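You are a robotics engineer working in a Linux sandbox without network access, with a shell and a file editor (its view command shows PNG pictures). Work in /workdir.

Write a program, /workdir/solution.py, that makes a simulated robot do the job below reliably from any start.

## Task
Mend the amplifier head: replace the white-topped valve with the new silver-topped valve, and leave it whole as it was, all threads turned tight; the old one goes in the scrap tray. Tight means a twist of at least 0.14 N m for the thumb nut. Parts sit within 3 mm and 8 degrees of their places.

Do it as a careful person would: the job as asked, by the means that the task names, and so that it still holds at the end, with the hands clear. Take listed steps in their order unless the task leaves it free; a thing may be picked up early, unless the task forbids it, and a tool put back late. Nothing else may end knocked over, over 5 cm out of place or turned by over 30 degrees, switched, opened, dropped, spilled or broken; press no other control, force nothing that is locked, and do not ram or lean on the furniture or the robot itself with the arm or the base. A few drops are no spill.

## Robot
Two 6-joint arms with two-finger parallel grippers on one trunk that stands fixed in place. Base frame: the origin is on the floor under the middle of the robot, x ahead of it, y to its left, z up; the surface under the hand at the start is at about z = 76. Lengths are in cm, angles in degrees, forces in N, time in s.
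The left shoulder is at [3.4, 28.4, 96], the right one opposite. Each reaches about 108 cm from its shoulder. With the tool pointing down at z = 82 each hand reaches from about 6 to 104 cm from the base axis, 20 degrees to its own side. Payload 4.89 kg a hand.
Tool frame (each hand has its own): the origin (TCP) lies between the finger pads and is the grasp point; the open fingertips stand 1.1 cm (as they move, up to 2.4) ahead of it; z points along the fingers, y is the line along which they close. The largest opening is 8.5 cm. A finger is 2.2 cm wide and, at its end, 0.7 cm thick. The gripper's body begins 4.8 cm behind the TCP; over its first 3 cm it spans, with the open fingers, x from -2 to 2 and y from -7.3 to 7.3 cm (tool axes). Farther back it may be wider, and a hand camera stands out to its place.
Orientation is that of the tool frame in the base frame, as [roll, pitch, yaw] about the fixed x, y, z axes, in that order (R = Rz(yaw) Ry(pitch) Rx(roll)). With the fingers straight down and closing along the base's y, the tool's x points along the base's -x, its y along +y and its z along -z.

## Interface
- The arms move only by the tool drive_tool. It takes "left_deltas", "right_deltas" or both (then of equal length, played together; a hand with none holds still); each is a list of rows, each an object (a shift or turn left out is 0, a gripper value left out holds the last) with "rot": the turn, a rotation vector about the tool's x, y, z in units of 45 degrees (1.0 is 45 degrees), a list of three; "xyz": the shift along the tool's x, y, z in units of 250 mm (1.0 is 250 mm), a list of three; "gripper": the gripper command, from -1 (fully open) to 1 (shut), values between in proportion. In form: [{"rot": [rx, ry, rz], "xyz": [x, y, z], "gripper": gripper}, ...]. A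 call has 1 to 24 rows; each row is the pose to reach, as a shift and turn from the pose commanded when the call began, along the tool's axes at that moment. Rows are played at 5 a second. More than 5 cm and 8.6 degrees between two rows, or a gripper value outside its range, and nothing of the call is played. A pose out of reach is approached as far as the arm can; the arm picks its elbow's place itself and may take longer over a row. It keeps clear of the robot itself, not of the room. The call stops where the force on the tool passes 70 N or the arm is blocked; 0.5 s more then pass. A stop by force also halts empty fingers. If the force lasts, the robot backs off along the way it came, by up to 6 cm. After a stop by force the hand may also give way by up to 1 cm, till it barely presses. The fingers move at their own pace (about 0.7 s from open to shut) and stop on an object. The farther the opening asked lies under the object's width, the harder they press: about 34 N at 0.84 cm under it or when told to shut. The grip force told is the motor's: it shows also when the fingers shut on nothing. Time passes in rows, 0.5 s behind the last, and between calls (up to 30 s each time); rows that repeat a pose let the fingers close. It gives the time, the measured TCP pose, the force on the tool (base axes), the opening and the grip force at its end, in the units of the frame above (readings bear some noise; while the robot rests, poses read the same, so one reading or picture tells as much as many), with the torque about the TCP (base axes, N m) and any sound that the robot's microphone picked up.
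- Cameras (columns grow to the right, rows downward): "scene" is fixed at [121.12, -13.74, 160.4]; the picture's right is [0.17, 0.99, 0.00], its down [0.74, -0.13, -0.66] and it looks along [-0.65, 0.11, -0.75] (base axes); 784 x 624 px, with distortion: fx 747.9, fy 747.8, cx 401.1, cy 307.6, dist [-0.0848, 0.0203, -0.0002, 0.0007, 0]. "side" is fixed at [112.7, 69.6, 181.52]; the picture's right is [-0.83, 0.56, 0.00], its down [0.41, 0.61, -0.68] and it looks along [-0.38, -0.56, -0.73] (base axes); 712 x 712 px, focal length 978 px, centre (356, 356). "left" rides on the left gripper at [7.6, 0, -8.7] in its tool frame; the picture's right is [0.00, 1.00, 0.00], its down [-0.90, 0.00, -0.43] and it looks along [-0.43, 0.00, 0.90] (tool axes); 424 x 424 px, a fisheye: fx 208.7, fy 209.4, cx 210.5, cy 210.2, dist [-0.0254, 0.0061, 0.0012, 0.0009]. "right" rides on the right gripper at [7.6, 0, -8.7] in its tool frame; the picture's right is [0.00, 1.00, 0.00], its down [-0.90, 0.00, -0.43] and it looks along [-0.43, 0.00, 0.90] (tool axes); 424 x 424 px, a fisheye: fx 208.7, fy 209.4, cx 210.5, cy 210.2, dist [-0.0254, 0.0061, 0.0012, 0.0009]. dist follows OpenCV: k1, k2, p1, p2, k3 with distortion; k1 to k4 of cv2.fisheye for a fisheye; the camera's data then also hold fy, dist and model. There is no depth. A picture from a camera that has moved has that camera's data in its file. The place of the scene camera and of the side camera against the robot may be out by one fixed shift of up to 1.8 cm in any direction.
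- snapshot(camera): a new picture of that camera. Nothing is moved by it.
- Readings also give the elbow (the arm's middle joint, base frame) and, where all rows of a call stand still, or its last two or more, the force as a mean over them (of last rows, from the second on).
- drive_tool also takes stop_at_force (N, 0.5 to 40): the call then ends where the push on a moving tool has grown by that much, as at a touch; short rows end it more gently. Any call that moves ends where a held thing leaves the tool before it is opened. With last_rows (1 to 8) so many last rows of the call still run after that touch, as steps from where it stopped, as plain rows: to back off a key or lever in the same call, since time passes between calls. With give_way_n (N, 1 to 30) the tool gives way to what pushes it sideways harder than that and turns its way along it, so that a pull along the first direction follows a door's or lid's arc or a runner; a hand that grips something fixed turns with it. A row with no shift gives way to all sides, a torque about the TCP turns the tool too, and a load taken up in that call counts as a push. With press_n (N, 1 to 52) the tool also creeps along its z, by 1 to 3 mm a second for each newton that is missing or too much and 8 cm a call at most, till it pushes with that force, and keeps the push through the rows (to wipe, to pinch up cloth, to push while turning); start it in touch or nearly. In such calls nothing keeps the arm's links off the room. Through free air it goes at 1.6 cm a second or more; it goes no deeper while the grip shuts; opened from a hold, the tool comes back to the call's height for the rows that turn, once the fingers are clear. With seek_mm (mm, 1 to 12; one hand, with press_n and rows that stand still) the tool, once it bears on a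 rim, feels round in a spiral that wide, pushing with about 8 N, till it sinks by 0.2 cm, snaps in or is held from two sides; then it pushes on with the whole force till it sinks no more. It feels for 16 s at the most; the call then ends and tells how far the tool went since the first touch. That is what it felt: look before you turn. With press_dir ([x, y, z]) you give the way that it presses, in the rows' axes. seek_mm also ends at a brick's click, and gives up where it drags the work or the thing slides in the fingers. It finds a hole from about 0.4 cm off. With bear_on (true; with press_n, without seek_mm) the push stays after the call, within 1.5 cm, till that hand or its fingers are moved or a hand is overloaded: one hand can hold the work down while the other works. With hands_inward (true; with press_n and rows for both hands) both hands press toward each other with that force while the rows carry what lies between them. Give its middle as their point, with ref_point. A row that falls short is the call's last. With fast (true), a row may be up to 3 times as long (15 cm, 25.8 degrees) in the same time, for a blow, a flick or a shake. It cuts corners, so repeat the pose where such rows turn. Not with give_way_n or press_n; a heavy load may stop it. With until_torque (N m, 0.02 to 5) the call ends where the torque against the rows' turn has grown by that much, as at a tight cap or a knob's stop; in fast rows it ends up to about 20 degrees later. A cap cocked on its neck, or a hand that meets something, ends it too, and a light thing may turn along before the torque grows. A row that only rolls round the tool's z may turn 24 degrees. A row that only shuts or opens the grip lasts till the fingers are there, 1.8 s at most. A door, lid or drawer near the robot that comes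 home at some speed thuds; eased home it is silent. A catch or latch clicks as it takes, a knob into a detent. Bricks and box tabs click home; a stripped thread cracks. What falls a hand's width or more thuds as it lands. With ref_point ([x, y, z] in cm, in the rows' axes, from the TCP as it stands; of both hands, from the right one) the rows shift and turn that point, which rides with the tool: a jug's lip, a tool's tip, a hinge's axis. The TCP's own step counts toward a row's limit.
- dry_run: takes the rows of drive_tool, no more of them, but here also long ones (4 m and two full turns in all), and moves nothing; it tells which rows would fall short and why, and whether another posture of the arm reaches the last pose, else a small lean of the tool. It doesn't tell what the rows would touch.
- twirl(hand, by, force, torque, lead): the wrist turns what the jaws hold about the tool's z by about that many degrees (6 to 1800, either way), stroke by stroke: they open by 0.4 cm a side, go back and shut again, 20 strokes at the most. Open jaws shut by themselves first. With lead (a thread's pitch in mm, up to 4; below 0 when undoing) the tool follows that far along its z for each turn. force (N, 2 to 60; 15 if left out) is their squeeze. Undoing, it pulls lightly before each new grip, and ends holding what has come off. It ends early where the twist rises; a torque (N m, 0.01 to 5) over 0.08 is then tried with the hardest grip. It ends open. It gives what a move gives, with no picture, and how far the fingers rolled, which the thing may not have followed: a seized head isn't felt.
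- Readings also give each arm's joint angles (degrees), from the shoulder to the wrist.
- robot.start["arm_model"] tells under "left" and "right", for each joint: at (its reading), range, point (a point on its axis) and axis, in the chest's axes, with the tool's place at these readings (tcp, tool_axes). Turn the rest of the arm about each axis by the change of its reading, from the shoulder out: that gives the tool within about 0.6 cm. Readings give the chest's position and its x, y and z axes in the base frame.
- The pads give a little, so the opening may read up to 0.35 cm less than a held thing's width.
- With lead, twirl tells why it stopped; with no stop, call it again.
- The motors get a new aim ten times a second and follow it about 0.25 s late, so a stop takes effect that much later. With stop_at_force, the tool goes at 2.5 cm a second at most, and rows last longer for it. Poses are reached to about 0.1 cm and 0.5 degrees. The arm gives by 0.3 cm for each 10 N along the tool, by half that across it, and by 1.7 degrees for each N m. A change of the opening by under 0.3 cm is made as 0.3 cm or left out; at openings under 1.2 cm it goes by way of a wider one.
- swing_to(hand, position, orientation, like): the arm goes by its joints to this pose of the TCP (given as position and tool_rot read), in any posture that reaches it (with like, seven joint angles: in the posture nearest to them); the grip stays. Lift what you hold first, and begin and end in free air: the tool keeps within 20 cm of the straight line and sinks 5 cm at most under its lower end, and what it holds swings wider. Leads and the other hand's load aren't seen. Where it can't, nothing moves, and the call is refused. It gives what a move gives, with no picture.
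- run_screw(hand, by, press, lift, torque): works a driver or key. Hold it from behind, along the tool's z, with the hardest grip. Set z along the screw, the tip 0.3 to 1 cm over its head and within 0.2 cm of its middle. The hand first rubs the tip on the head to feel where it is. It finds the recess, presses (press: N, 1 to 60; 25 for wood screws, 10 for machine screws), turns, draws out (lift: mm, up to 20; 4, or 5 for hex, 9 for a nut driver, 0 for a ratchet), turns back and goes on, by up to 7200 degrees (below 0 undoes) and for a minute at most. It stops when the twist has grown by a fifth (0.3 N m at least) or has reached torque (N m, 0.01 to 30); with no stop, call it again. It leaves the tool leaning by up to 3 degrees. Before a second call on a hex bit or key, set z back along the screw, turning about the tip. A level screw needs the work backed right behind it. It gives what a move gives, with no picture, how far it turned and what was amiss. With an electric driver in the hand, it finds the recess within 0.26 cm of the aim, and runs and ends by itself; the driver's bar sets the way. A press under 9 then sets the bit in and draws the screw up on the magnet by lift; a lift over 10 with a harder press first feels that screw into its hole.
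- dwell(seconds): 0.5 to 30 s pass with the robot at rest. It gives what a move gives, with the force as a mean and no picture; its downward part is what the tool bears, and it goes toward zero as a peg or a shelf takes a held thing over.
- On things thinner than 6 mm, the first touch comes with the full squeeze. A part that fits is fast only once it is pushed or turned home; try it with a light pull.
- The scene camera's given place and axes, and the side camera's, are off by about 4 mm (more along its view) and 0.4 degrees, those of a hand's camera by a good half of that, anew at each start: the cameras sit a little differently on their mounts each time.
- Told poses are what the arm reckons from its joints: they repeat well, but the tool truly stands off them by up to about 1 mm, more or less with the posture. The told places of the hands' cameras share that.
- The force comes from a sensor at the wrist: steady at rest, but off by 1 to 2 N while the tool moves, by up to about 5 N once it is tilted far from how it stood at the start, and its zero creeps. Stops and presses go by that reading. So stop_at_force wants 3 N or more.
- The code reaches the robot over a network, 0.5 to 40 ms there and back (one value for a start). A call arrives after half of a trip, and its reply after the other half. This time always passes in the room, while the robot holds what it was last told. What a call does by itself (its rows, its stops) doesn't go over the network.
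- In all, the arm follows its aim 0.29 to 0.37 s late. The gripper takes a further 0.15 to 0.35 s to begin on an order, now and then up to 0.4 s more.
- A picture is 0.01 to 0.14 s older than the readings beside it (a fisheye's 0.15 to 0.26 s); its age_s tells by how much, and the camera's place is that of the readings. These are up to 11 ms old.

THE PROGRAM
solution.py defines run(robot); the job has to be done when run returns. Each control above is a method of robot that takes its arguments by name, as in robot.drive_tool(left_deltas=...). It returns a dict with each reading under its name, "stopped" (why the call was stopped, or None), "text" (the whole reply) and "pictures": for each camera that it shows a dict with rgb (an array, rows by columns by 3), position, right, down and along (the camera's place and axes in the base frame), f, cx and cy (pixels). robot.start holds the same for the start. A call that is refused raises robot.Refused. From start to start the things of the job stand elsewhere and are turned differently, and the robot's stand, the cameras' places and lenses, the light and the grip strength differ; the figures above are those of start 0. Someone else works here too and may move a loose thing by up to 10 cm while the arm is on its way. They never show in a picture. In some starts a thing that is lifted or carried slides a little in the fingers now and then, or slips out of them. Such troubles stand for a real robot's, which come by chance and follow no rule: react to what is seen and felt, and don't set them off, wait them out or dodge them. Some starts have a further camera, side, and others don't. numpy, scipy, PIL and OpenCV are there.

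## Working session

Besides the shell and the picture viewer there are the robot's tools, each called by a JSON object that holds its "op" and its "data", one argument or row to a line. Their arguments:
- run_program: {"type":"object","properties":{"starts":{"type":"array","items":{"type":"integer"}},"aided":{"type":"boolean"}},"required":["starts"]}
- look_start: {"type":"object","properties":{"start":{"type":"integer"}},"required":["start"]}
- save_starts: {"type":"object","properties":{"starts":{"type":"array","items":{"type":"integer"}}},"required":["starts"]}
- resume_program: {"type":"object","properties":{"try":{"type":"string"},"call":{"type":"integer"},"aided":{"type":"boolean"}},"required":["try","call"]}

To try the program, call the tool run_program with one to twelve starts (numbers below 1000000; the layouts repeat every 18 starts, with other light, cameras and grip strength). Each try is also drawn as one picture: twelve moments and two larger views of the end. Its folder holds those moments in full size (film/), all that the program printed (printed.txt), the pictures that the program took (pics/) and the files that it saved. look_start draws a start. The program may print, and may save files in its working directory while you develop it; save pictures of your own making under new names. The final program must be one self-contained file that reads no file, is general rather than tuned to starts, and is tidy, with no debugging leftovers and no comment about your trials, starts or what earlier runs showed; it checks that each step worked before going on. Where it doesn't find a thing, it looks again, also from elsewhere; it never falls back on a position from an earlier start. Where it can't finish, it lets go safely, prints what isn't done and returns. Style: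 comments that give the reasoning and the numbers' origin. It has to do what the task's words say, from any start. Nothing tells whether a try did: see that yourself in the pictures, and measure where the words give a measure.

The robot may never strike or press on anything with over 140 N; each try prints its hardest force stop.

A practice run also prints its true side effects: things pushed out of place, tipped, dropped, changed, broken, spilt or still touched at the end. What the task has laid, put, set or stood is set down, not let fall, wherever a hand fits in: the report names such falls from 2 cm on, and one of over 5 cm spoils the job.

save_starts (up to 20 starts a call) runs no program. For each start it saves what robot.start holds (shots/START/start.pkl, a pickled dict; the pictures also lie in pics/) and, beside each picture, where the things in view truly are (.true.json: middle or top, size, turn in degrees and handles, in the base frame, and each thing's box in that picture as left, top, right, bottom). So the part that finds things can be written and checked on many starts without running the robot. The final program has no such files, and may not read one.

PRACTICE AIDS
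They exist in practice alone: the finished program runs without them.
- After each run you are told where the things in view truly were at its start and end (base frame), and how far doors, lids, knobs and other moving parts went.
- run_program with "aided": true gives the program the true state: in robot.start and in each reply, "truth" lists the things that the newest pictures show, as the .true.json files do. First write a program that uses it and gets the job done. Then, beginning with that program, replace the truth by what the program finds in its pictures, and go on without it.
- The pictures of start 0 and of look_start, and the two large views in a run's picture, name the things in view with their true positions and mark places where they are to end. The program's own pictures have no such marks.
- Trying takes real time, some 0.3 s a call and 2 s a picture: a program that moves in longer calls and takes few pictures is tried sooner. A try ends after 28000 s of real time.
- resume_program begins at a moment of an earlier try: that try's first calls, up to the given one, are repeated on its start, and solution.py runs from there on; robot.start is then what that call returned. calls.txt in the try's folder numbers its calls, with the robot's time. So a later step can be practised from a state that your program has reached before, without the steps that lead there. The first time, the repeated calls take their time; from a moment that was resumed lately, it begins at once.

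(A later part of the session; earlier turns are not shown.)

View /workdir/runs/076_start177/film.png

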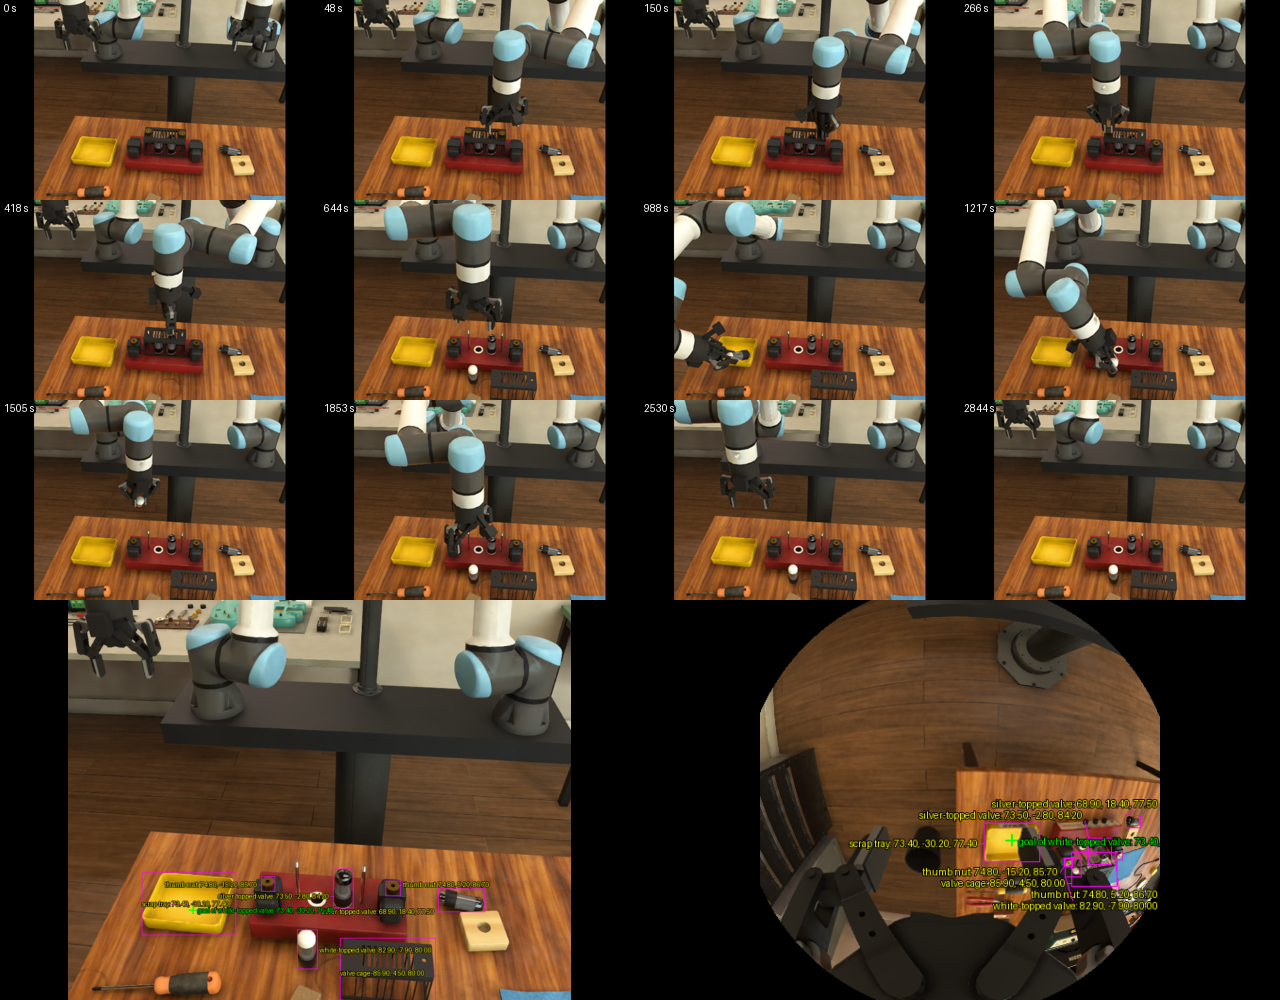

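```bash
cd /workdir; cat src/p1_head.py src/p3_hand.py
```

```text
"""Swap the amplifier head's white-topped valve for the new silver-topped one.

Order of work: both thumb nuts off, cage off, old valve into the scrap tray, new valve stood
upright and pushed home, cage on, both nuts on and tight.

Only the hand cameras are used. They err together with the tool they ride on, and the error of
their mounts is worked out at the start by looking at the nuts from several sides. Heights and
seats are settled by touch. Units: cm, degrees, N, N m; base frame unless noted.
"""
import contextlib
import copy
import itertools
from dataclasses import dataclass, replace
from functools import cache, cached_property

import cv2
import numpy as np
from scipy import ndimage, optimize
from scipy.spatial.transform import Rotation

TABLE = 76.0              # the bench top, as the task gives it

# The parts' measures (heights in the base frame, with the parts in their places).
DECK_TOP = TABLE + 5.0
CAGE_LENGTH, CAGE_WIDTH, CAGE_HEIGHT = 13.4, 5.6, 8.0
CAGE_TOP = DECK_TOP + CAGE_HEIGHT
NUT_RADIUS, NUT_HEIGHT = 1.1, 1.1
NUT_TOP = CAGE_TOP + NUT_HEIGHT
STUD_TOP = TABLE + 14.2
STUD_OFFSET = 5.4         # studs and sockets lie on the amp's long axis, so far from its middle
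SOCKET_OFFSET = 2.2
VALVE_LENGTH, GLASS_RADIUS, BASE_RADIUS, PINS_RADIUS = 8.0, 1.4, 1.6, 0.95
VALVE_TOP = TABLE + 12.2
TRAY_LENGTH, TRAY_WIDTH, TRAY_FLOOR = 14.0, 11.0, TABLE + 0.4
THREAD_PITCH_MM = 1.0

UP = np.array([0.0, 0.0, 1.0])


class Trouble(Exception):
    """A step could not be done."""


class Again(Trouble):
    """A try has failed, and the thing has been put down for the next."""


class Lost(Again):
    """A thing is not in the fingers, or not where it was seen."""


# ------------------------------------------------------------------------------------ geometry

def turn(axis, degrees):
    return Rotation.from_euler(axis, degrees, degrees=True).as_matrix()


def heading(degrees):
    """The level unit vector with this bearing."""
    return np.array([np.cos(np.radians(degrees)), np.sin(np.radians(degrees)), 0.0])


def bearing(vector):
    return float(np.degrees(np.arctan2(vector[1], vector[0])))


def wrap(degrees, period=360.0):
    return (degrees + period / 2) % period - period / 2


def at_height(point, z):
    return np.array([point[0], point[1], z], float)


def gap(a, b):
    """The level distance between two points."""
    return float(np.hypot(a[0] - b[0], a[1] - b[1]))


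def lathe(*profile):
    """Points on a body of revolution about z, from (radius, height) pairs."""
    a = np.linspace(0, 2 * np.pi, 24, endpoint=False)
    return np.vstack([np.c_[r * np.cos(a), r * np.sin(a), np.full(a.size, h)] for r, h in profile])


def block(length, width, low, high, x=0.0, y=0.0):
    """Points on the top and the bottom of a box that stands over (x, y)."""
    return np.array([[x + along * length / 2, y + across * width / 2, z]
                     for along in np.linspace(-1, 1, 7) for across in (-1, 0, 1) for z in (low, high)])


def foot_of(points):
    """The point under the middle of a body, level with its lowest."""
    return at_height((points.min(axis=0) + points.max(axis=0)) / 2, points[:, 2].min())


@dataclass(frozen=True, eq=False)
class Shape:
    """A body at rest, as a union of convex parts. Its origin is on its foot."""
    parts: list
    period: float = 180   # it looks the same after this turn about the vertical; 0 if round
    face: list = None     # the parts that show its colour, if not all do
    holes: tuple = ()     # round holes in its top, which place it finely: middle and radius
    grips: tuple = ()     # where the pads take it, closing along y: x, z and its width there
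    heads: tuple = ()     # if it is not upright: the bearings that a quarter turn may bring to the top

    def tipped(self, axis, degrees, **changes):
        """The same body, come to rest on another side."""
        rotation = turn(axis, degrees)
        foot = foot_of(np.vstack(self.parts) @ rotation.T)
        parts, face = ([part @ rotation.T - foot for part in group] for group in (self.parts, self.face or self.parts))
        return Shape(parts, **{'face': face, **changes})


@dataclass(frozen=True)
class Thing:
    shape: Shape
    place: np.ndarray
    yaw: float = 0.0
    score: float = 0.0    # how well its outline fitted the picture, at most 1
    seated: bool = False  # in its place on the amp, where nobody moves it

    def point(self, local):
        return self.place + np.asarray(local) @ turn('z', self.yaw).T

    def parts(self):
        return [self.point(part) for part in self.shape.parts]

    def face(self):
        return [self.point(part) for part in self.shape.face or self.shape.parts]

    @cached_property
    def points(self):
        return np.vstack(self.parts())

    @cached_property
    def top(self):
        return self.points[:, 2].max()

    def distance(self, points):
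        """How far points are from the boxes round this thing's parts."""
        local = (points - self.place) @ turn('z', self.yaw)
        return np.min([np.linalg.norm(local - local.clip(part.min(axis=0), part.max(axis=0)), axis=-1)
                       for part in self.shape.parts], axis=0)


@dataclass(frozen=True)
class Pose:
    """A pose of the tool. At yaw 0 and lean 0 it points down with its camera toward the robot.

    A lean tips it about the line along which the fingers close, the wrist going toward the yaw's
    heading. The yaw is not wrapped, so that it also tells which way round the wrist is wound.
    """
    place: np.ndarray
    yaw: float = 0.0
    lean: float = 0.0

    @property
    def axes(self):
        return turn('z', self.yaw) @ np.diag([-1.0, 1.0, -1.0]) @ turn('y', self.lean)

    def shifted(self, shift):
        return replace(self, place=self.place + shift)

    def at(self, z):
        return replace(self, place=at_height(self.place, z))

    def back(self, distance):
        """Drawn back along the fingers."""
        return self.shifted(-distance * self.axes[:, 2])

    def toward(self, other, share):
        return Pose(*(a + (b - a) * share for a, b in
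                      ((self.place, other.place), (self.yaw, other.yaw), (self.lean, other.lean))))


# --------------------------------------------------------------------------------------- shapes

# Seen from above, the glass mirrors the bench and only the dome shows the valve's own colour.
STANDING_VALVE = Shape([lathe((PINS_RADIUS, 0.0), (PINS_RADIUS, 1.0)), lathe((BASE_RADIUS, 1.0), (BASE_RADIUS, 2.9)),
                        lathe((GLASS_RADIUS, 2.9), (GLASS_RADIUS, 7.0), (1.15, 7.6), (0.6, VALVE_LENGTH))],
                       0, [lathe((1.35, 7.2), (1.0, 7.8), (0.6, VALVE_LENGTH))], grips=[(0.0, 5.6, 2 * GLASS_RADIUS)])
LYING_VALVE = STANDING_VALVE.tipped('y', 90, period=360, face=None, heads=[0], grips=[
    *((x, 1.55, 2 * GLASS_RADIUS) for x in (1.2, 0.3, 2.2)), (-1.9, 1.55, 2 * BASE_RADIUS)])

# A nut's sides mirror the bench, too. Its grips let the fingertips end 0.2 cm over its foot; the one
# off its middle is for when it lies by a wall.
NUT = Shape([lathe((0.0, 0.0), (NUT_RADIUS, 0.0), (NUT_RADIUS, NUT_HEIGHT))], 0, [lathe((NUT_RADIUS, NUT_HEIGHT))],
            holes=[((0.0, 0.0, NUT_HEIGHT), 0.27)], grips=[(x, 0.9, 2 * NUT_RADIUS) for x in (0.0, 0.5)])
# It is turned over by way of its rim, in the corner of slanted pads so that these clear the bench.
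NUT_UPSIDE_DOWN = replace(NUT, heads=range(0, 360, 45), grips=[NUT.grips[0], (0.15, 1.4, 2 * NUT_RADIUS)])
NUT_ON_RIM = NUT.tipped('y', 90, face=None, heads=[0], grips=[(x, 1.4, 2 * NUT_RADIUS) for x in (0.0, 0.7)])

# Of the cage there show the lid, the frame round its open bottom and the bars between them.
CAGE_FRAME = [block(CAGE_LENGTH, CAGE_WIDTH, CAGE_HEIGHT - 1.4, CAGE_HEIGHT),
              *(block(CAGE_LENGTH, 0.3, 0.0, 0.55, y=y) for y in (-2.65, 2.65)),
              *(block(0.3, CAGE_WIDTH, 0.0, 0.55, x=x) for x in (-6.55, 6.55)),
              *(block(0.3, 0.3, 0.0, CAGE_HEIGHT, x, y) for x in (-6.55, 6.55) for y in (-2.65, 2.65)),
              *(block(0.1, 0.1, 0.0, CAGE_HEIGHT, x, y) for x in (-6.55, 6.55) for y in (-0.85, 0.85)),
              *(block(0.1, 0.1, 0.0, CAGE_HEIGHT, x, y)
                for x in (-4.3, -3.25, -1.1, 0, 1.1, 3.25, 4.3) for y in (-2.65, 2.65))]
CAGE = Shape([block(CAGE_LENGTH, CAGE_WIDTH, 0.0, CAGE_HEIGHT)], 180, CAGE_FRAME, grips=[(0.0, 6.3, CAGE_WIDTH)],
             holes=[((x, 0.0, CAGE_HEIGHT), 0.42) for x in (-STUD_OFFSET, STUD_OFFSET)])
# It is too long to be gripped endwise, so from its side or its back it is righted by way of its end.
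CAGE_ON_END = CAGE.tipped('y', 90, period=360, heads=[0], grips=[(2.8, 10.0, CAGE_WIDTH)])
CAGE_ON_SIDE = CAGE.tipped('x', 90, period=360, heads=[0, 180], grips=[(x, 4.8, CAGE_HEIGHT) for x in (0.0, 2.5, -2.5)])
CAGE_ON_BACK = CAGE.tipped('x', 180, heads=[0, 180], grips=[(x, 7.0, CAGE_WIDTH) for x in (0.0, 2.5, -2.5)])

HOLDER = Shape([block(7.0, 7.0, 0.0, 2.0)], 90, grips=[(0.0, 1.2, 7.0)])
TRAY = Shape([wall for one in (-1, 1) for wall in (block(TRAY_LENGTH, 0.3, 0.0, 2.8, y=one * (TRAY_WIDTH - 0.3) / 2),
                                                   block(0.3, TRAY_WIDTH, 0.0, 2.8, x=one * (TRAY_LENGTH - 0.3) / 2))],
             180, [block(TRAY_LENGTH, TRAY_WIDTH, 0.0, 2.8)])

# The amp's fixed parts, about the middle between its studs: x to the robot's left, y toward the robot.
CHASSIS = Shape([block(26.0, 11.0, 0.0, DECK_TOP - TABLE), block(12.0, 1.4, 1.5, 3.5, 4.0, 6.2)])   # with its knobs
TRANSFORMERS = {'right': Shape([block(4.3, 6.0, 0.0, 4.15)]), 'left': Shape([block(4.3, 6.0, 0.0, 5.15)])}
STUD = Shape([block(0.6, 0.6, 0.0, STUD_TOP - DECK_TOP)])

# ---------------------------------------------------------------------------------------- hands

WIDE_OPEN = 8.5
TRAVEL_HEIGHT = STUD_TOP + 5.0        # the fingertips, 2.4 cm under the TCP, clear the highest thing
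PAD = 0.7                             # a thing is gripped this far up from the fingertips


def fingertip(opening):
    """How far the fingertips stand ahead of the TCP; they swing forward as they close."""
    return float(np.interp(opening, [2.2, 3.2, 6.0, WIDE_OPEN], [2.35, 2.29, 1.84, 1.05]))


@cache
def gripper_balls(opening):
    """The gripper as balls in the tool frame: rows of x, y, z and radius."""
    balls = [(7.6, 0, -8.7, 2.5), (4, 0, -9.5, 2.5)]                             # camera and bracket
    balls += [(0, 0, z, 4.5) for z in (-10, -14, -18)]                           # body and flange
    for side in (-1, 1):
        balls += [(-4.6, side * 0.9, z, 0.8) for z in (-8.7, -10.5, -12.3)]      # the box opposite the camera
        inner = opening / 2
        balls += [(x, side * (inner + 0.35), fingertip(opening) - 0.35 - back, 0.35)
                  for x in (-0.75, 0, 0.75) for back in (0, 0.7, 1.4)]           # fingertips
        balls += [(0, side * (inner + 0.7), fingertip(opening) - 3.3, 1.1),      # fingers and their links
                  (0, side * (inner + 1.3), fingertip(opening) - 5.0, 1.6),
                  (0, side * 5.3, -6.8, 2.0), (0, side * 2.0, -6.8, 2.0)]
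    return np.array(balls, float)


def clearance(centres, radii, things):
    """The least distance from a set of balls to any of the things; leading axes are kept."""
    least = np.full(centres.shape[:-2], np.inf)
    for thing in things:
        least = np.minimum(least, (thing.distance(centres) - radii).min(axis=-1))
    return least


class Hand:
    """One arm with its gripper and camera."""

    # From robot.start['arm_model']: upper arm plus forearm less a little, as a straight elbow
    # follows badly; the wrist's three links; the last joint's range less a little.
    STRETCH, WRIST_ASIDE, WRIST_LINK, WRIST_TO_TCP, ROLL_RANGE = 80.7, 13.4, 10.0, 24.2, 165.0
    CROSSING = 20.0       # how far past the robot's middle it may work: 25 cm short of the resting hand

    def __init__(self, robot, name):
        self.robot, self.name = robot, name
        self.side = 1 if name == 'left' else -1
        self.base = np.add(robot.start['chest position'], robot.start['arm_model'][name]['point'][0])
        self.rest = Pose(np.array([48.0, 45.0 * self.side, TABLE + 34]))        # out of the other's way
        self.mount = np.zeros(6)      # its camera's error
        self.studs = None             # the right and the left nut's top, as this arm reckons them
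        self.held_width = None
        self.heard = ''               # all sounds so far
        self.read(robot.start)
        self.resume()

    @property
    def stud(self):
        """Where the stud on this hand's side comes out of the cage."""
        return at_height(self.studs[int(self.side > 0)], CAGE_TOP)

    # ---- what the arm can do

    def wrist(self, pose):
        """For a pose: the bearing of the arm, the wrist's two joints, and the last joint's angle."""
        axes = pose.axes
        second = pose.place - self.WRIST_TO_TCP * axes[:, 2]
        aside = np.arcsin(min(1.0, self.WRIST_ASIDE / gap(second, self.base)))
        arm = bearing(second - self.base) + self.side * np.degrees(aside)
        link = np.cross(axes[:, 2], heading(arm + 90))
        link /= np.linalg.norm(link)
        roll = pose.yaw - arm
        roll += wrap(bearing(-link @ axes) - roll)
        return arm, second - self.WRIST_LINK * link, second, roll

    def overreach(self, pose):
        arm, first, _, _ = self.wrist(pose)
        return np.hypot((first - self.base) @ heading(arm), first[2] - self.base[2]) - self.STRETCH

    def reaches(self, pose, spare=0.0):
        _, first, second, roll = self.wrist(pose)
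        return (self.overreach(pose) < -spare and abs(roll) < self.ROLL_RANGE - 5 * spare
                and max(-self.side * pose.place[1], -self.side * second[1]) < self.CROSSING - spare
                and first[2] > TABLE + 10)           # the joint's housing stays off the bench

    def unwound(self, pose):
        """The same pose, with the yaw that lies within the wrist's range."""
        arm = self.wrist(pose)[0]
        return replace(pose, yaw=arm + wrap(pose.yaw - arm))

    def drawn_in(self, pose):
        """The pose, brought nearer to the shoulder if it is out of reach."""
        while self.overreach(pose) > 0:
            pose = pose.shifted(0.5 * heading(bearing(self.base - pose.place)))
        return pose

    def balls(self, pose, opening):
        """Centres and radii of balls that fill gripper and wrist at a pose."""
        balls = gripper_balls(opening)
        _, first, second, _ = self.wrist(pose)
        return np.vstack([first, second, pose.place + balls[:, :3] @ pose.axes.T]), np.r_[7.0, 7.0, balls[:, 3]]

    # ---- readings

    def read(self, reply):
        self.reply = reply
        self.place = np.array(reply[f'{self.name}_position'], float)
        self.axes = Rotation.from_euler('xyz', reply[f'{self.name}_tool_rot'], degrees=True).as_matrix()
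        self.width = reply[f'{self.name}_width']
        self.heard += f' {reply.get("heard") or ""}'
        return reply

    def resume(self):
        """Go on from where the tool is. Rows count from the last aim, which a stop leaves about here."""
        self.aim = self.place, self.axes
        joints = self.reply[f'{self.name}_joint angles']
        wound = self.side * (joints[-1] - joints[0])         # the two arms mirror each other
        yaw = wound + wrap(bearing(self.axes[:, 1]) - 90 - wound)
        lean = np.degrees(np.arctan2(-self.axes[:, 2] @ heading(yaw), -self.axes[2, 2]))
        self.pose = Pose(self.place, yaw, lean)

    def look(self):
        self.play([self.pose] * 2)                   # the picture is up to 0.26 s old: be at rest
        picture = self.robot.snapshot(camera=self.name)['pictures'][self.name]
        return View(picture).mounted(self.mount)

    # ---- moves

    def rows(self, poses, opening=None):
        place, axes = self.aim
        grip = {} if opening is None else {'gripper': 1 - 2 * opening / WIDE_OPEN}
        rows, rot = [], np.zeros(3)
        for pose in poses:
            # Past half a turn the shortest rotation vector flips over: take the one that carries on.
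            short = Rotation.from_matrix(axes.T @ pose.axes).as_rotvec(degrees=True)
            long = short * (1 - 360 / max(np.linalg.norm(short), 1e-9))
            rot = long if np.linalg.norm(long - rot) < np.linalg.norm(short - rot) else short
            rows.append({'xyz': ((pose.place - place) @ axes / 25).tolist(), 'rot': (rot / 45).tolist(), **grip})
        return {f'{self.name}_deltas': rows}

    def can_carry(self, start, way):
        """Whether the arm can get to a pose and follow a way from there. The robot also knows its own body."""
        def some(poses, count):                      # 24 rows in all
            return [poses[k] for k in np.linspace(0, len(poses) - 1, count).round().astype(int)]

        rows = self.rows(some(self.way_to(start), 9) + some(way, 15))
        try:
            return 'fall short' not in self.robot.dry_run(**rows)['text']
        except self.robot.Refused:                   # more than two full turns in all
            return False

    def play(self, poses, opening=None, **options):
        """One call of drive_tool. Returns why it was stopped, or None."""
        reply = self.read(self.robot.drive_tool(**self.rows(poses, opening), **options))
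        dbg_call(self, poses, opening, options) #dbg
        fell_short = 'out of reach' in reply['text']
        if reply['stopped'] or fell_short or 'press_n' in options or np.linalg.norm(self.place - poses[-1].place) > 0.4:
            self.resume()
        else:
            self.pose, self.aim = poses[-1], (poses[-1].place, poses[-1].axes)
        if self.held_width and (self.width < self.held_width - 0.7 or 'left the tool' in (reply['stopped'] or '')):
            dbg_lost(self) #dbg
            raise Lost('it has slipped out of the fingers')
        if fell_short:
            raise Trouble(f'the {self.name} hand does not reach far enough')
        return reply['stopped']

    def line(self, start, goal, step, roll_step=7.0):
        """Evenly spaced poses; a row may go 5 cm and 8.6 degrees."""
        swing = np.hypot((goal.yaw - start.yaw) / roll_step, (goal.lean - start.lean) / 7.0)
        count = int(np.ceil(max(np.linalg.norm(goal.place - start.place) / step, swing, 1)))
        return [start.toward(goal, k / count) for k in range(1, count + 1)]

    def follow(self, poses, opening=None, **options):
        for k in range(0, len(poses), 24):
            stopped = self.play(poses[k:k + 24], opening, **options)
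            if stopped:
                return stopped
        return None

    def glide(self, poses, opening=None):
        """A move through free air."""
        stopped = self.follow(poses, opening)
        if stopped:
            raise Trouble(f'the {self.name} hand was stopped: {stopped}')

    def move(self, goal, opening=None, step=2.0):
        self.glide(self.line(self.pose, goal, step), opening)

    def raised(self, pose, height):
        return self.drawn_in(pose.at(max(pose.place[2], height)))

    def way_to(self, goal, height=TRAVEL_HEIGHT):
        """The poses across at a safe height and down to a goal."""
        straight = self.line(self.raised(self.pose, height), self.raised(goal, height), 3.5)
        across = [self.drawn_in(pose) for pose in straight]
        return across + self.line(across[-1], goal, 3.0)

    def travel(self, goal, opening=WIDE_OPEN, height=TRAVEL_HEIGHT):
        """Take the empty hand to a goal. It rises before the fingers move."""
        if height > self.pose.place[2] + 0.3:
            self.move(self.raised(self.pose, height), step=4.0)
        self.glide(self.way_to(goal, height), opening)

    def feel(self, goal, force=4.0, step=0.2):
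        """A slow straight move that ends at a touch. Returns whether there was one."""
        return self.follow(self.line(self.pose, goal, step), stop_at_force=force) is not None

    def true_up(self):
        """Let the next rows count from the measured pose, to make up for the millimetre that the joints lag."""
        self.aim = self.place, self.axes

    def press(self, force, poses=None, **options):
        """Push straight down with a force, standing still or through poses."""
        return self.play(poses or [self.pose] * 4, press_n=force, press_dir=(-UP @ self.aim[1]).tolist(), **options)

    def seek(self, level, force, radius_mm):
        """If the held thing keeps the tool over a level, push it down, and if need be feel round for its hole."""
        if self.place[2] > level:
            self.press(force)                        # a mere rub in the hole's mouth can pass for a touch
        if self.place[2] > level:
            middle = self.pose
            if not self.press(force, seek_mm=radius_mm):     # a spiral that runs out ends to one side, under strain
                self.move(middle.at(self.place[2]))

    def open(self, opening):
        self.held_width = None
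        self.play([self.pose] * 2, opening)

    def grasp(self, width):
        """Shut the fingers on a thing that is about so wide."""
        self.play([self.pose] * 2, 0.0)
        if abs(self.width - width) > 0.5:
            raise Lost(f'the fingers closed to {self.width} cm, not on the thing')
        self.held_width = self.width

    def release(self, opening):
        """Let go and draw back along the fingers, slowly at first so as not to upset the thing."""
        self.open(opening)
        self.move(self.pose.back(2), step=0.5)
        self.move(self.drawn_in(self.pose.back(3)))

    def let_go(self):
        """End a grip that has failed. What is still between the fingers is first lowered till it rests."""
        if self.held_width:
            opening, self.held_width = min(self.held_width + 1.6, WIDE_OPEN), None
            self.play([self.pose] * 4)               # time for the fingers to shut on nothing
            if self.width > 0.5:
                self.held_width = self.width
                with contextlib.suppress(Lost):
                    self.feel(self.pose.at(TABLE + 1.0), step=0.5)
            self.release(opening)

    def twirl(self, by, **options):
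        """Turn a nut along its thread. Returns why that ended (or '') and how far the fingers rolled."""
        self.held_width = None
        lead = THREAD_PITCH_MM if by > 0 else -THREAD_PITCH_MM
        reply = self.read(self.robot.twirl(hand=self.name, by=by, lead=lead, **options))
        dbg_call(self, None, None, dict(options, by=by)) #dbg
        self.resume()
        return reply['stopped'] or '', abs(reply.get('fingers rolled', 0.0))


@dataclass(frozen=True, eq=False)
class Hold:
    """A way for a hand to grip a named thing where it lies."""
    hand: Hand
    name: str
    thing: Thing
    pose: Pose
    width: float
    sag: float = 0.0      # how far the thing may since have sunk in the fingers, by a touch that came early

    @property
    def opening(self):
        return min(self.width + 1.6, WIDE_OPEN)

    def carried(self, points, pose):
        """Where points of the thing come to when the hand takes it to a pose."""
        return pose.place + (points - self.pose.place) @ self.pose.axes @ pose.axes.T

    def load(self, pose):
        return self.carried(self.thing.points, pose)

    def at(self, pose):
        """The same hold, taken to a pose with the same lean."""
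        thing = Thing(self.thing.shape, self.carried(self.thing.place, pose), self.thing.yaw + pose.yaw - self.pose.yaw)
        return replace(self, thing=thing, pose=pose)

    def onto(self, spot, turned=0.0, tipped=0.0):
        """The pose that rests the thing on a spot, turned about the vertical and tipped about the pads' line."""
        pose = Pose(spot, self.pose.yaw + turned, self.pose.lean + tipped)
        return self.hand.unwound(pose.shifted(spot - foot_of(self.load(pose))))
```

```bash
cd /workdir; cat src/p5_handling.py
```

```text
# ------------------------------------------------------------------ taking things from here to there

LEANS = 0, 8, -8, 16, -16, 24, -24        # upright if it can be; a lean adds to the reach
# Just behind the amp, too little lean is out of reach and too much meets the cage.
FINE_LEANS = [sign * lean for lean in (2, 4, 6, 10, 12, 20) for sign in (1, -1)]
CLUTTER = 3.0                             # the height of the tools and odds on the bench
SLANT = 45.0                              # half of the quarter turn that rights a thing


class Handling(Scene):
    """A goal is a function that gives, for a hold, the poses that would put its thing where it is wanted."""

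    def __init__(self, robot):
        super().__init__(robot)
        self.misses = 0           # grips that have failed in a row

    # ---- planning

    def leeway(self, hold, pose, spare=0.3):
        """How clear of other things the open hand comes to a pose, up to 1 cm; -1 if it can't work there."""
        hand = hold.hand
        if not (hand.reaches(pose, spare) and hand.reaches(pose.back(2), spare)):
            return -1.0
        floor = hold.load(pose)[:, 2].min()
        centres, radii = hand.balls(pose, hold.opening)
        if (centres[:, 2] - radii).min() < floor + 0.1 or not hand.reaches(self.lifted(hold, pose), spare):
            return -1.0
        approach = np.arange(0, 7, 2)[:, None, None] * pose.axes[:, 2]
        return min(1.0, clearance(centres - approach, radii, self.others(hold.name, floor)).min())

    def off_clutter(self, hold, pose, room):
        """Whether the open hand, on its way in to a pose, keeps over or beside all that is on the bench."""
        centres, radii = hold.hand.balls(pose, hold.opening)
        centres, radii = np.vstack([centres - back * pose.axes[:, 2] for back in (0, 1.5, 3)]), np.tile(radii, 3)
        return ((centres[:, 2] - radii > TABLE + CLUTTER) | (room[self.bench.index(centres)] > radii)).all()

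    def lifted(self, hold, pose):
        """The pose at the least height to which hand and load can come down and still be clear."""
        centres, radii = hold.hand.balls(pose, hold.width)
        load = hold.load(pose)
        slide = hold.sag + min(1.5, np.ptp(load, axis=0).max() / 5)      # how far it may sink in the fingers
        load = np.vstack([load, load - UP * slide])
        centres, radii = np.vstack([centres, load]), np.r_[radii, np.zeros(len(load))]
        # From over the highest thing down to just over the clutter.
        rises = np.arange(STUD_TOP + 1.0, TABLE + CLUTTER + 0.5, -0.5) - (centres[:, 2] - radii).min()
        if hold.thing.shape is LYING_VALVE:          # it may also swing about the pads till it hangs
            pads = pose.back(PAD - fingertip(hold.width)).place
            hanging = pads - UP * (np.linalg.norm(hold.load(pose) - pads, axis=1).max() - BASE_RADIUS)
            centres, radii = np.vstack([centres, hanging]), np.r_[radii, BASE_RADIUS]
        clear = clearance(centres + rises[:, None, None] * UP, radii, self.others(hold.name)) > 0.9
        return pose.shifted(UP * rises[max(np.cumprod(clear).sum() - 1, 0)])

    def route(self, hold, start, goal, spare=0.0):
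        """The poses from over start to over goal, straight or round the amp, whichever keeps the load lower."""
        hand, across = hold.hand, heading(self.amp.yaw + 90)
        best, least = None, np.inf
        for aside, toll in ((None, 0.0), (-8.5, 2.0), (8.5, 2.5)):
            corners = [pose.shifted(across * (aside - (foot_of(hold.load(pose)) - self.amp.place) @ across))
                       for pose in (start, goal) if aside is not None]
            stops = [start, *corners, goal]
            way = [start] + [pose for a, b in zip(stops, stops[1:]) for pose in hand.line(a, b, 1.5)]
            # Rise a step early and sink a step late, as the arm cuts corners; then smooth it to ramps.
            heights = ndimage.maximum_filter1d([self.lifted(hold, pose).place[2] for pose in way], 3)
            heights = (heights - 1.5 * np.abs(np.subtract.outer(range(len(way)), range(len(way))))).max(axis=1)
            way = [pose.at(height) for pose, height in zip(way, heights)]
            if heights.max() + toll < least and all(hand.reaches(pose, spare) for pose in way):
                best, least = way, heights.max() + toll
        return best

    def holds(self, name, thing, leans, turns=None, spare=0.3):
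        """The holds that can be had on a thing: by lean, then by hand, then the roomiest and least twisted.

        A shape's later grips are second choices.
        """
        turns = turns or range(0, 360, min(thing.shape.period or 45, 180))
        for lean, hand in itertools.product(leans, sorted(self.hands, key=lambda hand: gap(hand.base, thing.place))):
            rated = []
            for (rank, (x, z, width)), turned in itertools.product(enumerate(thing.shape.grips), turns):
                facing = thing if thing.shape.period else replace(thing, yaw=thing.yaw + turned)
                pads = Pose(facing.point([x, 0, z]), thing.yaw + turned, lean)
                pose = hand.unwound(pads.back(fingertip(width) - PAD))
                hold = Hold(hand, name, facing, pose, width)
                if (leeway := self.leeway(hold, pose, spare)) > spare / 2:
                    rated.append((0.2 * rank - leeway, abs(hand.wrist(pose)[3]), hold))
            yield from (hold for *_, hold in sorted(rated, key=lambda entry: entry[:2]))

    def plan(self, holds, goal):
        """The first of the holds that leads to the goal, with the pose there; None if none does."""
        for hold in holds:
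            ways = (way + [pose] for pose in goal(hold) if (way := self.route(hold, hold.pose, pose, 0.3)))
            for way in itertools.islice(ways, 4):
                if self.use(hold.hand).can_carry(hold.pose, way):
                    return hold, way[-1]
                dbg('dry run says no', hold.name, hold.hand.name, hold.pose.place, hold.pose.yaw, hold.pose.lean, way[-1].place, way[-1].yaw, way[-1].lean, _D['dry']) #dbg
        return None

    def roomiest(self, hold, poses):
        """Those of the poses that the hand can work at, the roomiest and least turned first."""
        rated = sorted(((self.leeway(hold, pose), pose) for pose in poses),
                       key=lambda pair: (-pair[0], abs(pair[1].yaw - hold.pose.yaw)))
        return [pose for leeway, pose in rated if leeway > 0.15]

    def in_place_of(self, hold, target):
        """The poses that make the held thing lie like a target: the same way round, unless it is round."""
        if hold.thing.shape is not target.shape:
            return []
        if target.shape.period:
            turns = [target.yaw - hold.thing.yaw]
        else:
            turns = target.yaw - hold.pose.yaw + np.arange(0, 360, 45)
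        return self.roomiest(hold, [hold.onto(target.place, turned) for turned in turns])

    def on_bench(self, near, tipped=0.0, suits=lambda thing: True, cramped=False):
        """The goal of a free spot near a place; between the amp and the bench's edge only if room is short."""
        margin, forward, within = (1.0, 14.0, 40.0) if cramped else (2.0, 4.0, 20.0)

        def goal(hold):
            room = self.room(hold.name)
            spots = self.bench.points[::3, ::3][room[::3, ::3] > margin + 1.0]
            spots = spots[(spots - self.amp.place) @ heading(self.amp.yaw + 90) < forward]
            # A thing that is stood up has to stay in reach of an upright hand.
            spots = [spot for spot in spots if gap(spot, near) < within
                     and not (tipped and hold.hand.overreach(Pose(at_height(spot, TRAVEL_HEIGHT))) > 0)]
            for spot in sorted(spots, key=lambda spot: gap(spot, near)):
                for turned in sorted(range(-180, 180, 30), key=abs):
                    pose = hold.onto(spot, turned, tipped)
                    if (room[self.bench.index(hold.load(pose))].min() > margin
                            and self.leeway(hold, pose, 1.0) >= margin / 2 - 0.1
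                            and self.off_clutter(hold, pose, room) and suits(hold.at(pose).thing)):
                        yield pose
        return goal

    # ---- doing

    def sighted(self, hold):
        """The hold, set right by a last look from just short of its thing, which may have been moved."""
        thing = hold.thing
        sign = SIGNS[hold.name][LOOKS_LIKE.get(thing.shape, thing.shape)]
        seen = fit([hold.hand.look()], thing, sign.colour, self.screens(hold.name, thing.place[2]), 1.5)
        twist = wrap(seen.yaw - thing.yaw, min(thing.shape.period, 180)) if thing.shape.period else 0.0
        dbg('take', hold.name, thing.place, thing.yaw, '->', seen.place, seen.yaw, seen.score, hold.hand.name, hold.pose.yaw, hold.pose.lean); dbg_truth(hold.name, seen) #dbg
        if seen.score > 0.85 * sign.least and gap(seen.place, thing.place) < 1.2 and abs(twist) < 15:
            place = seen.place + turn('z', twist) @ (hold.pose.place - thing.place)
            return hold.at(Pose(place, hold.pose.yaw + twist, hold.pose.lean))
        # From some sides a nut only mirrors the amp. After two misses it is enough that it was just found anew.
        if sign.colour is is_brass and self.misses > 1:
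            return hold
        raise Lost(f'the {hold.name} is not where it was')

    def take(self, hold):
        """Grip a thing. Returns the hold that was really had."""
        hand, seated = self.use(hold.hand), hold.thing.seated
        self.misses += 1
        # Leaning back, the camera would see a loose thing too much from its side.
        hover = replace(hold.pose, lean=hold.pose.lean if seated else max(hold.pose.lean, 0.0)).back(6)
        while clearance(*hand.balls(hover, WIDE_OPEN), self.others(hold.name)) < 0.5:
            hover = hover.back(1)
        hand.travel(hand.drawn_in(hover))
        if not seated:
            hold = self.sighted(hold)
        hand.move(hand.drawn_in(hold.pose.back(5)), hold.opening)
        hand.open(hold.opening)
        hand.true_up()
        try:
            # A touch in the last half centimetre only means that it lies on a tray's floor or the like.
            if hand.feel(hold.pose, force=6.0, step=0.4) and np.linalg.norm(hand.place - hold.pose.place) > 0.5:
                raise Lost('the fingers met something on their way down')
            hand.grasp(hold.width)
        except Lost:
            hand.release(hold.opening)
            raise
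        dbg_held(hold, 'grasp') #dbg
        self.misses = 0
        return hold

    def carry(self, hold, goal):
        """Take the held thing to just over a goal, no higher than needed: if it slips, it then falls least."""
        hand = hold.hand
        self.things.pop(hold.name, None)
        way = self.route(hold, hand.pose, goal)
        if way is None:
            raise Lost(f'there is no way to carry the {hold.name} by this grip')
        dbg('carry', hold.name, hand.name, hand.pose.place, '->', goal.place, goal.yaw, goal.lean, 'lowest max', max(hold.load(p)[:, 2].min() for p in way), len(way)) #dbg
        rise = way[0].place[2] - hand.pose.place[2]
        try:
            hand.move(hand.pose.toward(way[0], 1.5 / max(rise, 1.5)), step=0.4)       # slowly out of its seat
            hand.move(way[0])
            hand.glide(way[1:])
        finally:
            self.last_seen[hold.name] = hold.at(hand.pose).thing
        dbg_held(hold, 'carried') #dbg

    def set_down(self, hold, pose, choosy=True):
        """Lower the held thing till it rests, at about a pose, and let go."""
        hand = hold.hand
        hand.feel(pose.at(min(hand.pose.place[2], pose.place[2] + 3.5)), force=6.0, step=0.5)
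        if not hand.feel(pose.shifted(-UP * 3.0), force=3.5):     # it may have been gripped lower than was meant
            raise Trouble(f'there is nothing to set the {hold.name} on')
        dbg('set down', hand.place - pose.place) #dbg
        early = hand.place[2] - pose.place[2]
        if choosy and early > 1.8:                   # the spot is taken, or the thing has swung in the fingers
            self.bare &= self.bench.cover([hold.load(pose)]) == 0
            return self.set_aside(replace(hold, sag=early))
        hand.release(hold.opening)
        if pose.lean == hold.pose.lean:              # one that was tipped has to be looked at anew
            self.things[hold.name] = hold.at(pose).thing

    def shift(self, hold, pose):
        self.carry(hold, pose)
        self.set_down(hold, pose)

    def set_aside(self, hold):
        """Put a thing that will not go in back on the bench, for a new grip."""
        goals = (self.on_bench(hold.thing.place, cramped=cramped) for cramped in (False, True))
        pose = next((pose for goal in goals for pose in goal(hold) if self.route(hold, hold.hand.pose, pose)), None)
        if pose is None:
            raise Trouble(f'there is no room for the {hold.name}')
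        self.carry(hold, pose)
        self.set_down(hold, pose, choosy=False)

    def forget(self, name):
        """A thing is not where it was thought to be: free the hand, and look for it when it is next wanted."""
        if name in self.things:
            self.last_seen[name] = self.things.pop(name)
        for hand in self.hands:
            hand.let_go()

    def bring(self, name, goal, put, leans=LEANS, prepare=lambda: None):
        """Take a thing to a goal, where put(hold, pose) does the rest. Begin anew whenever it is lost."""
        for _ in range(24):
            try:
                if name not in self.things:
                    self.find(name)
                prepare()
                if self.misses > 1 and self.nudge(name):
                    continue
                if self.misses > 4:
                    raise Trouble(f'the {name} is not to be gripped')
                if move := self.plan(self.holds(name, self.things[name], leans), goal):
                    hold = self.take(move[0])
                    self.carry(hold, move[1])
                    return put(hold, move[1])
                if not self.rearrange(name, goal, leans):
                    raise Trouble(f'the {name} lies where the fingers do not fit')
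            except Again as trouble:
                dbg('again', name, trouble) #dbg
                if isinstance(trouble, Lost):
                    self.forget(name)
        raise Trouble(f'the {name} could not be put in its place')

    def rearrange(self, name, goal, leans):
        """No hold leads to the goal: right the thing, or lay it where the next hold can be had."""
        thing, room = self.things[name], self.room(name)
        heads = thing.shape.heads
        finer = None if thing.shape.period else range(0, 360, 15)        # a round thing may be taken from any side

        def handy(laid):
            holds = self.holds(name, laid, [SLANT] if heads else leans, heads, spare=1.5)
            return any(self.off_clutter(hold, hold.pose, room) and (heads or goal(hold)) for hold in holds)

        for cramped in (False, True):
            righted = self.on_bench(thing.place, tipped=-2 * SLANT, cramped=cramped)
            handier = self.on_bench(thing.place, suits=handy, cramped=cramped)
            move = (heads and self.plan(self.holds(name, thing, [SLANT], heads), righted)
                    or self.plan(self.holds(name, thing, (*LEANS, SLANT, *FINE_LEANS), finer), handier))
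            if move:
                self.shift(self.take(move[0]), move[1])
                return True
        return self.slide_holder_from(name) or self.lift_cage_from(name) or self.nudge(name)

    def lift_cage_from(self, name):
        """If a thing has rolled up to the cage where that waits on the bench, put the cage farther off."""
        thing, cage = self.things[name], self.things.get('cage')
        if name == 'cage' or cage is None or cage.seated or cage.distance(thing.points).min() > 4.0:
            return False
        farther = self.on_bench(cage.place, suits=lambda moved: moved.distance(thing.points).min() > 7.0, cramped=True)
        self.bring('cage', farther, self.set_down)
        self.forget(name)
        return True

    def slide_holder_from(self, name):
        """If no finger fits between a thing and the holder, slide the holder a little away."""
        thing, holder = self.things[name], self.things.get('holder')
        if holder is None or holder.distance(thing.points).min() > 2.0:
            return False
        aside = heading(thing.yaw + 90)
        shift = 2.0 * aside * np.sign((holder.place - thing.place) @ aside)
        holds = [hold for hold in self.holds('holder', holder, [0])
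                 if self.leeway(hold, hold.pose.shifted(shift)) > 0.15]
        if not holds:
            return False
        hold = self.take(holds[0])
        hold.hand.feel(hold.pose.shifted(shift), force=8.0)
        self.things['holder'] = hold.at(hold.hand.pose).thing
        hold.hand.release(hold.opening)
        self.forget(name)
        return True

    def nudge(self, name):
        """Push a thing that cannot be gripped as it lies out into the open, where it comes to rest flat."""
        thing, room, others = self.things[name], self.room(name), self.others(name)
        hand = self.use(self.nearer_hand(thing.place))
        arm = hand.wrist(Pose(thing.place))[0]
        size = np.ptp(thing.points, axis=0)
        pushes = []
        ways = map(heading, thing.yaw + np.arange(0, 360, 45))
        for way, share, lean in itertools.product(ways, (0.45, 0.7), (0, 20, -20)):
            behind = thing.place + way * ((thing.points - thing.place) @ way).min() + UP * share * size[2]
            yaw = arm + wrap(bearing(way) + 90 - arm, 180)               # a finger's flat side ahead
            touch, push = Pose(behind, yaw, lean).back(fingertip(0)), (1.0 + 0.6 * size.max()) * way
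            start, end = touch.shifted(-3.0 * way), touch.shifted(push)
            if all(hand.reaches(pose) and clearance(*hand.balls(pose, 0.0), others) > 0.3
                   for pose in hand.line(start, end, 1.0)):
                space = room[self.bench.index(thing.points + push)].clip(0, 5)
                pushes.append((space.min() + space.mean() - share - abs(lean) / 40, start, end))
        if thing.seated or not pushes:
            return False
        _, start, end = max(pushes, key=lambda rated: rated[0])
        dbg('nudge', name, start.place, end.place) #dbg
        hand.travel(start.at(max(TRAVEL_HEIGHT, thing.top + 5.0)), 0.0)
        if not hand.feel(start, step=0.5):
            hand.feel(end, force=6.0, step=0.5)
            hand.move(hand.pose.toward(start, 0.2))
        self.misses = 0
        self.forget(name)
        return True
```

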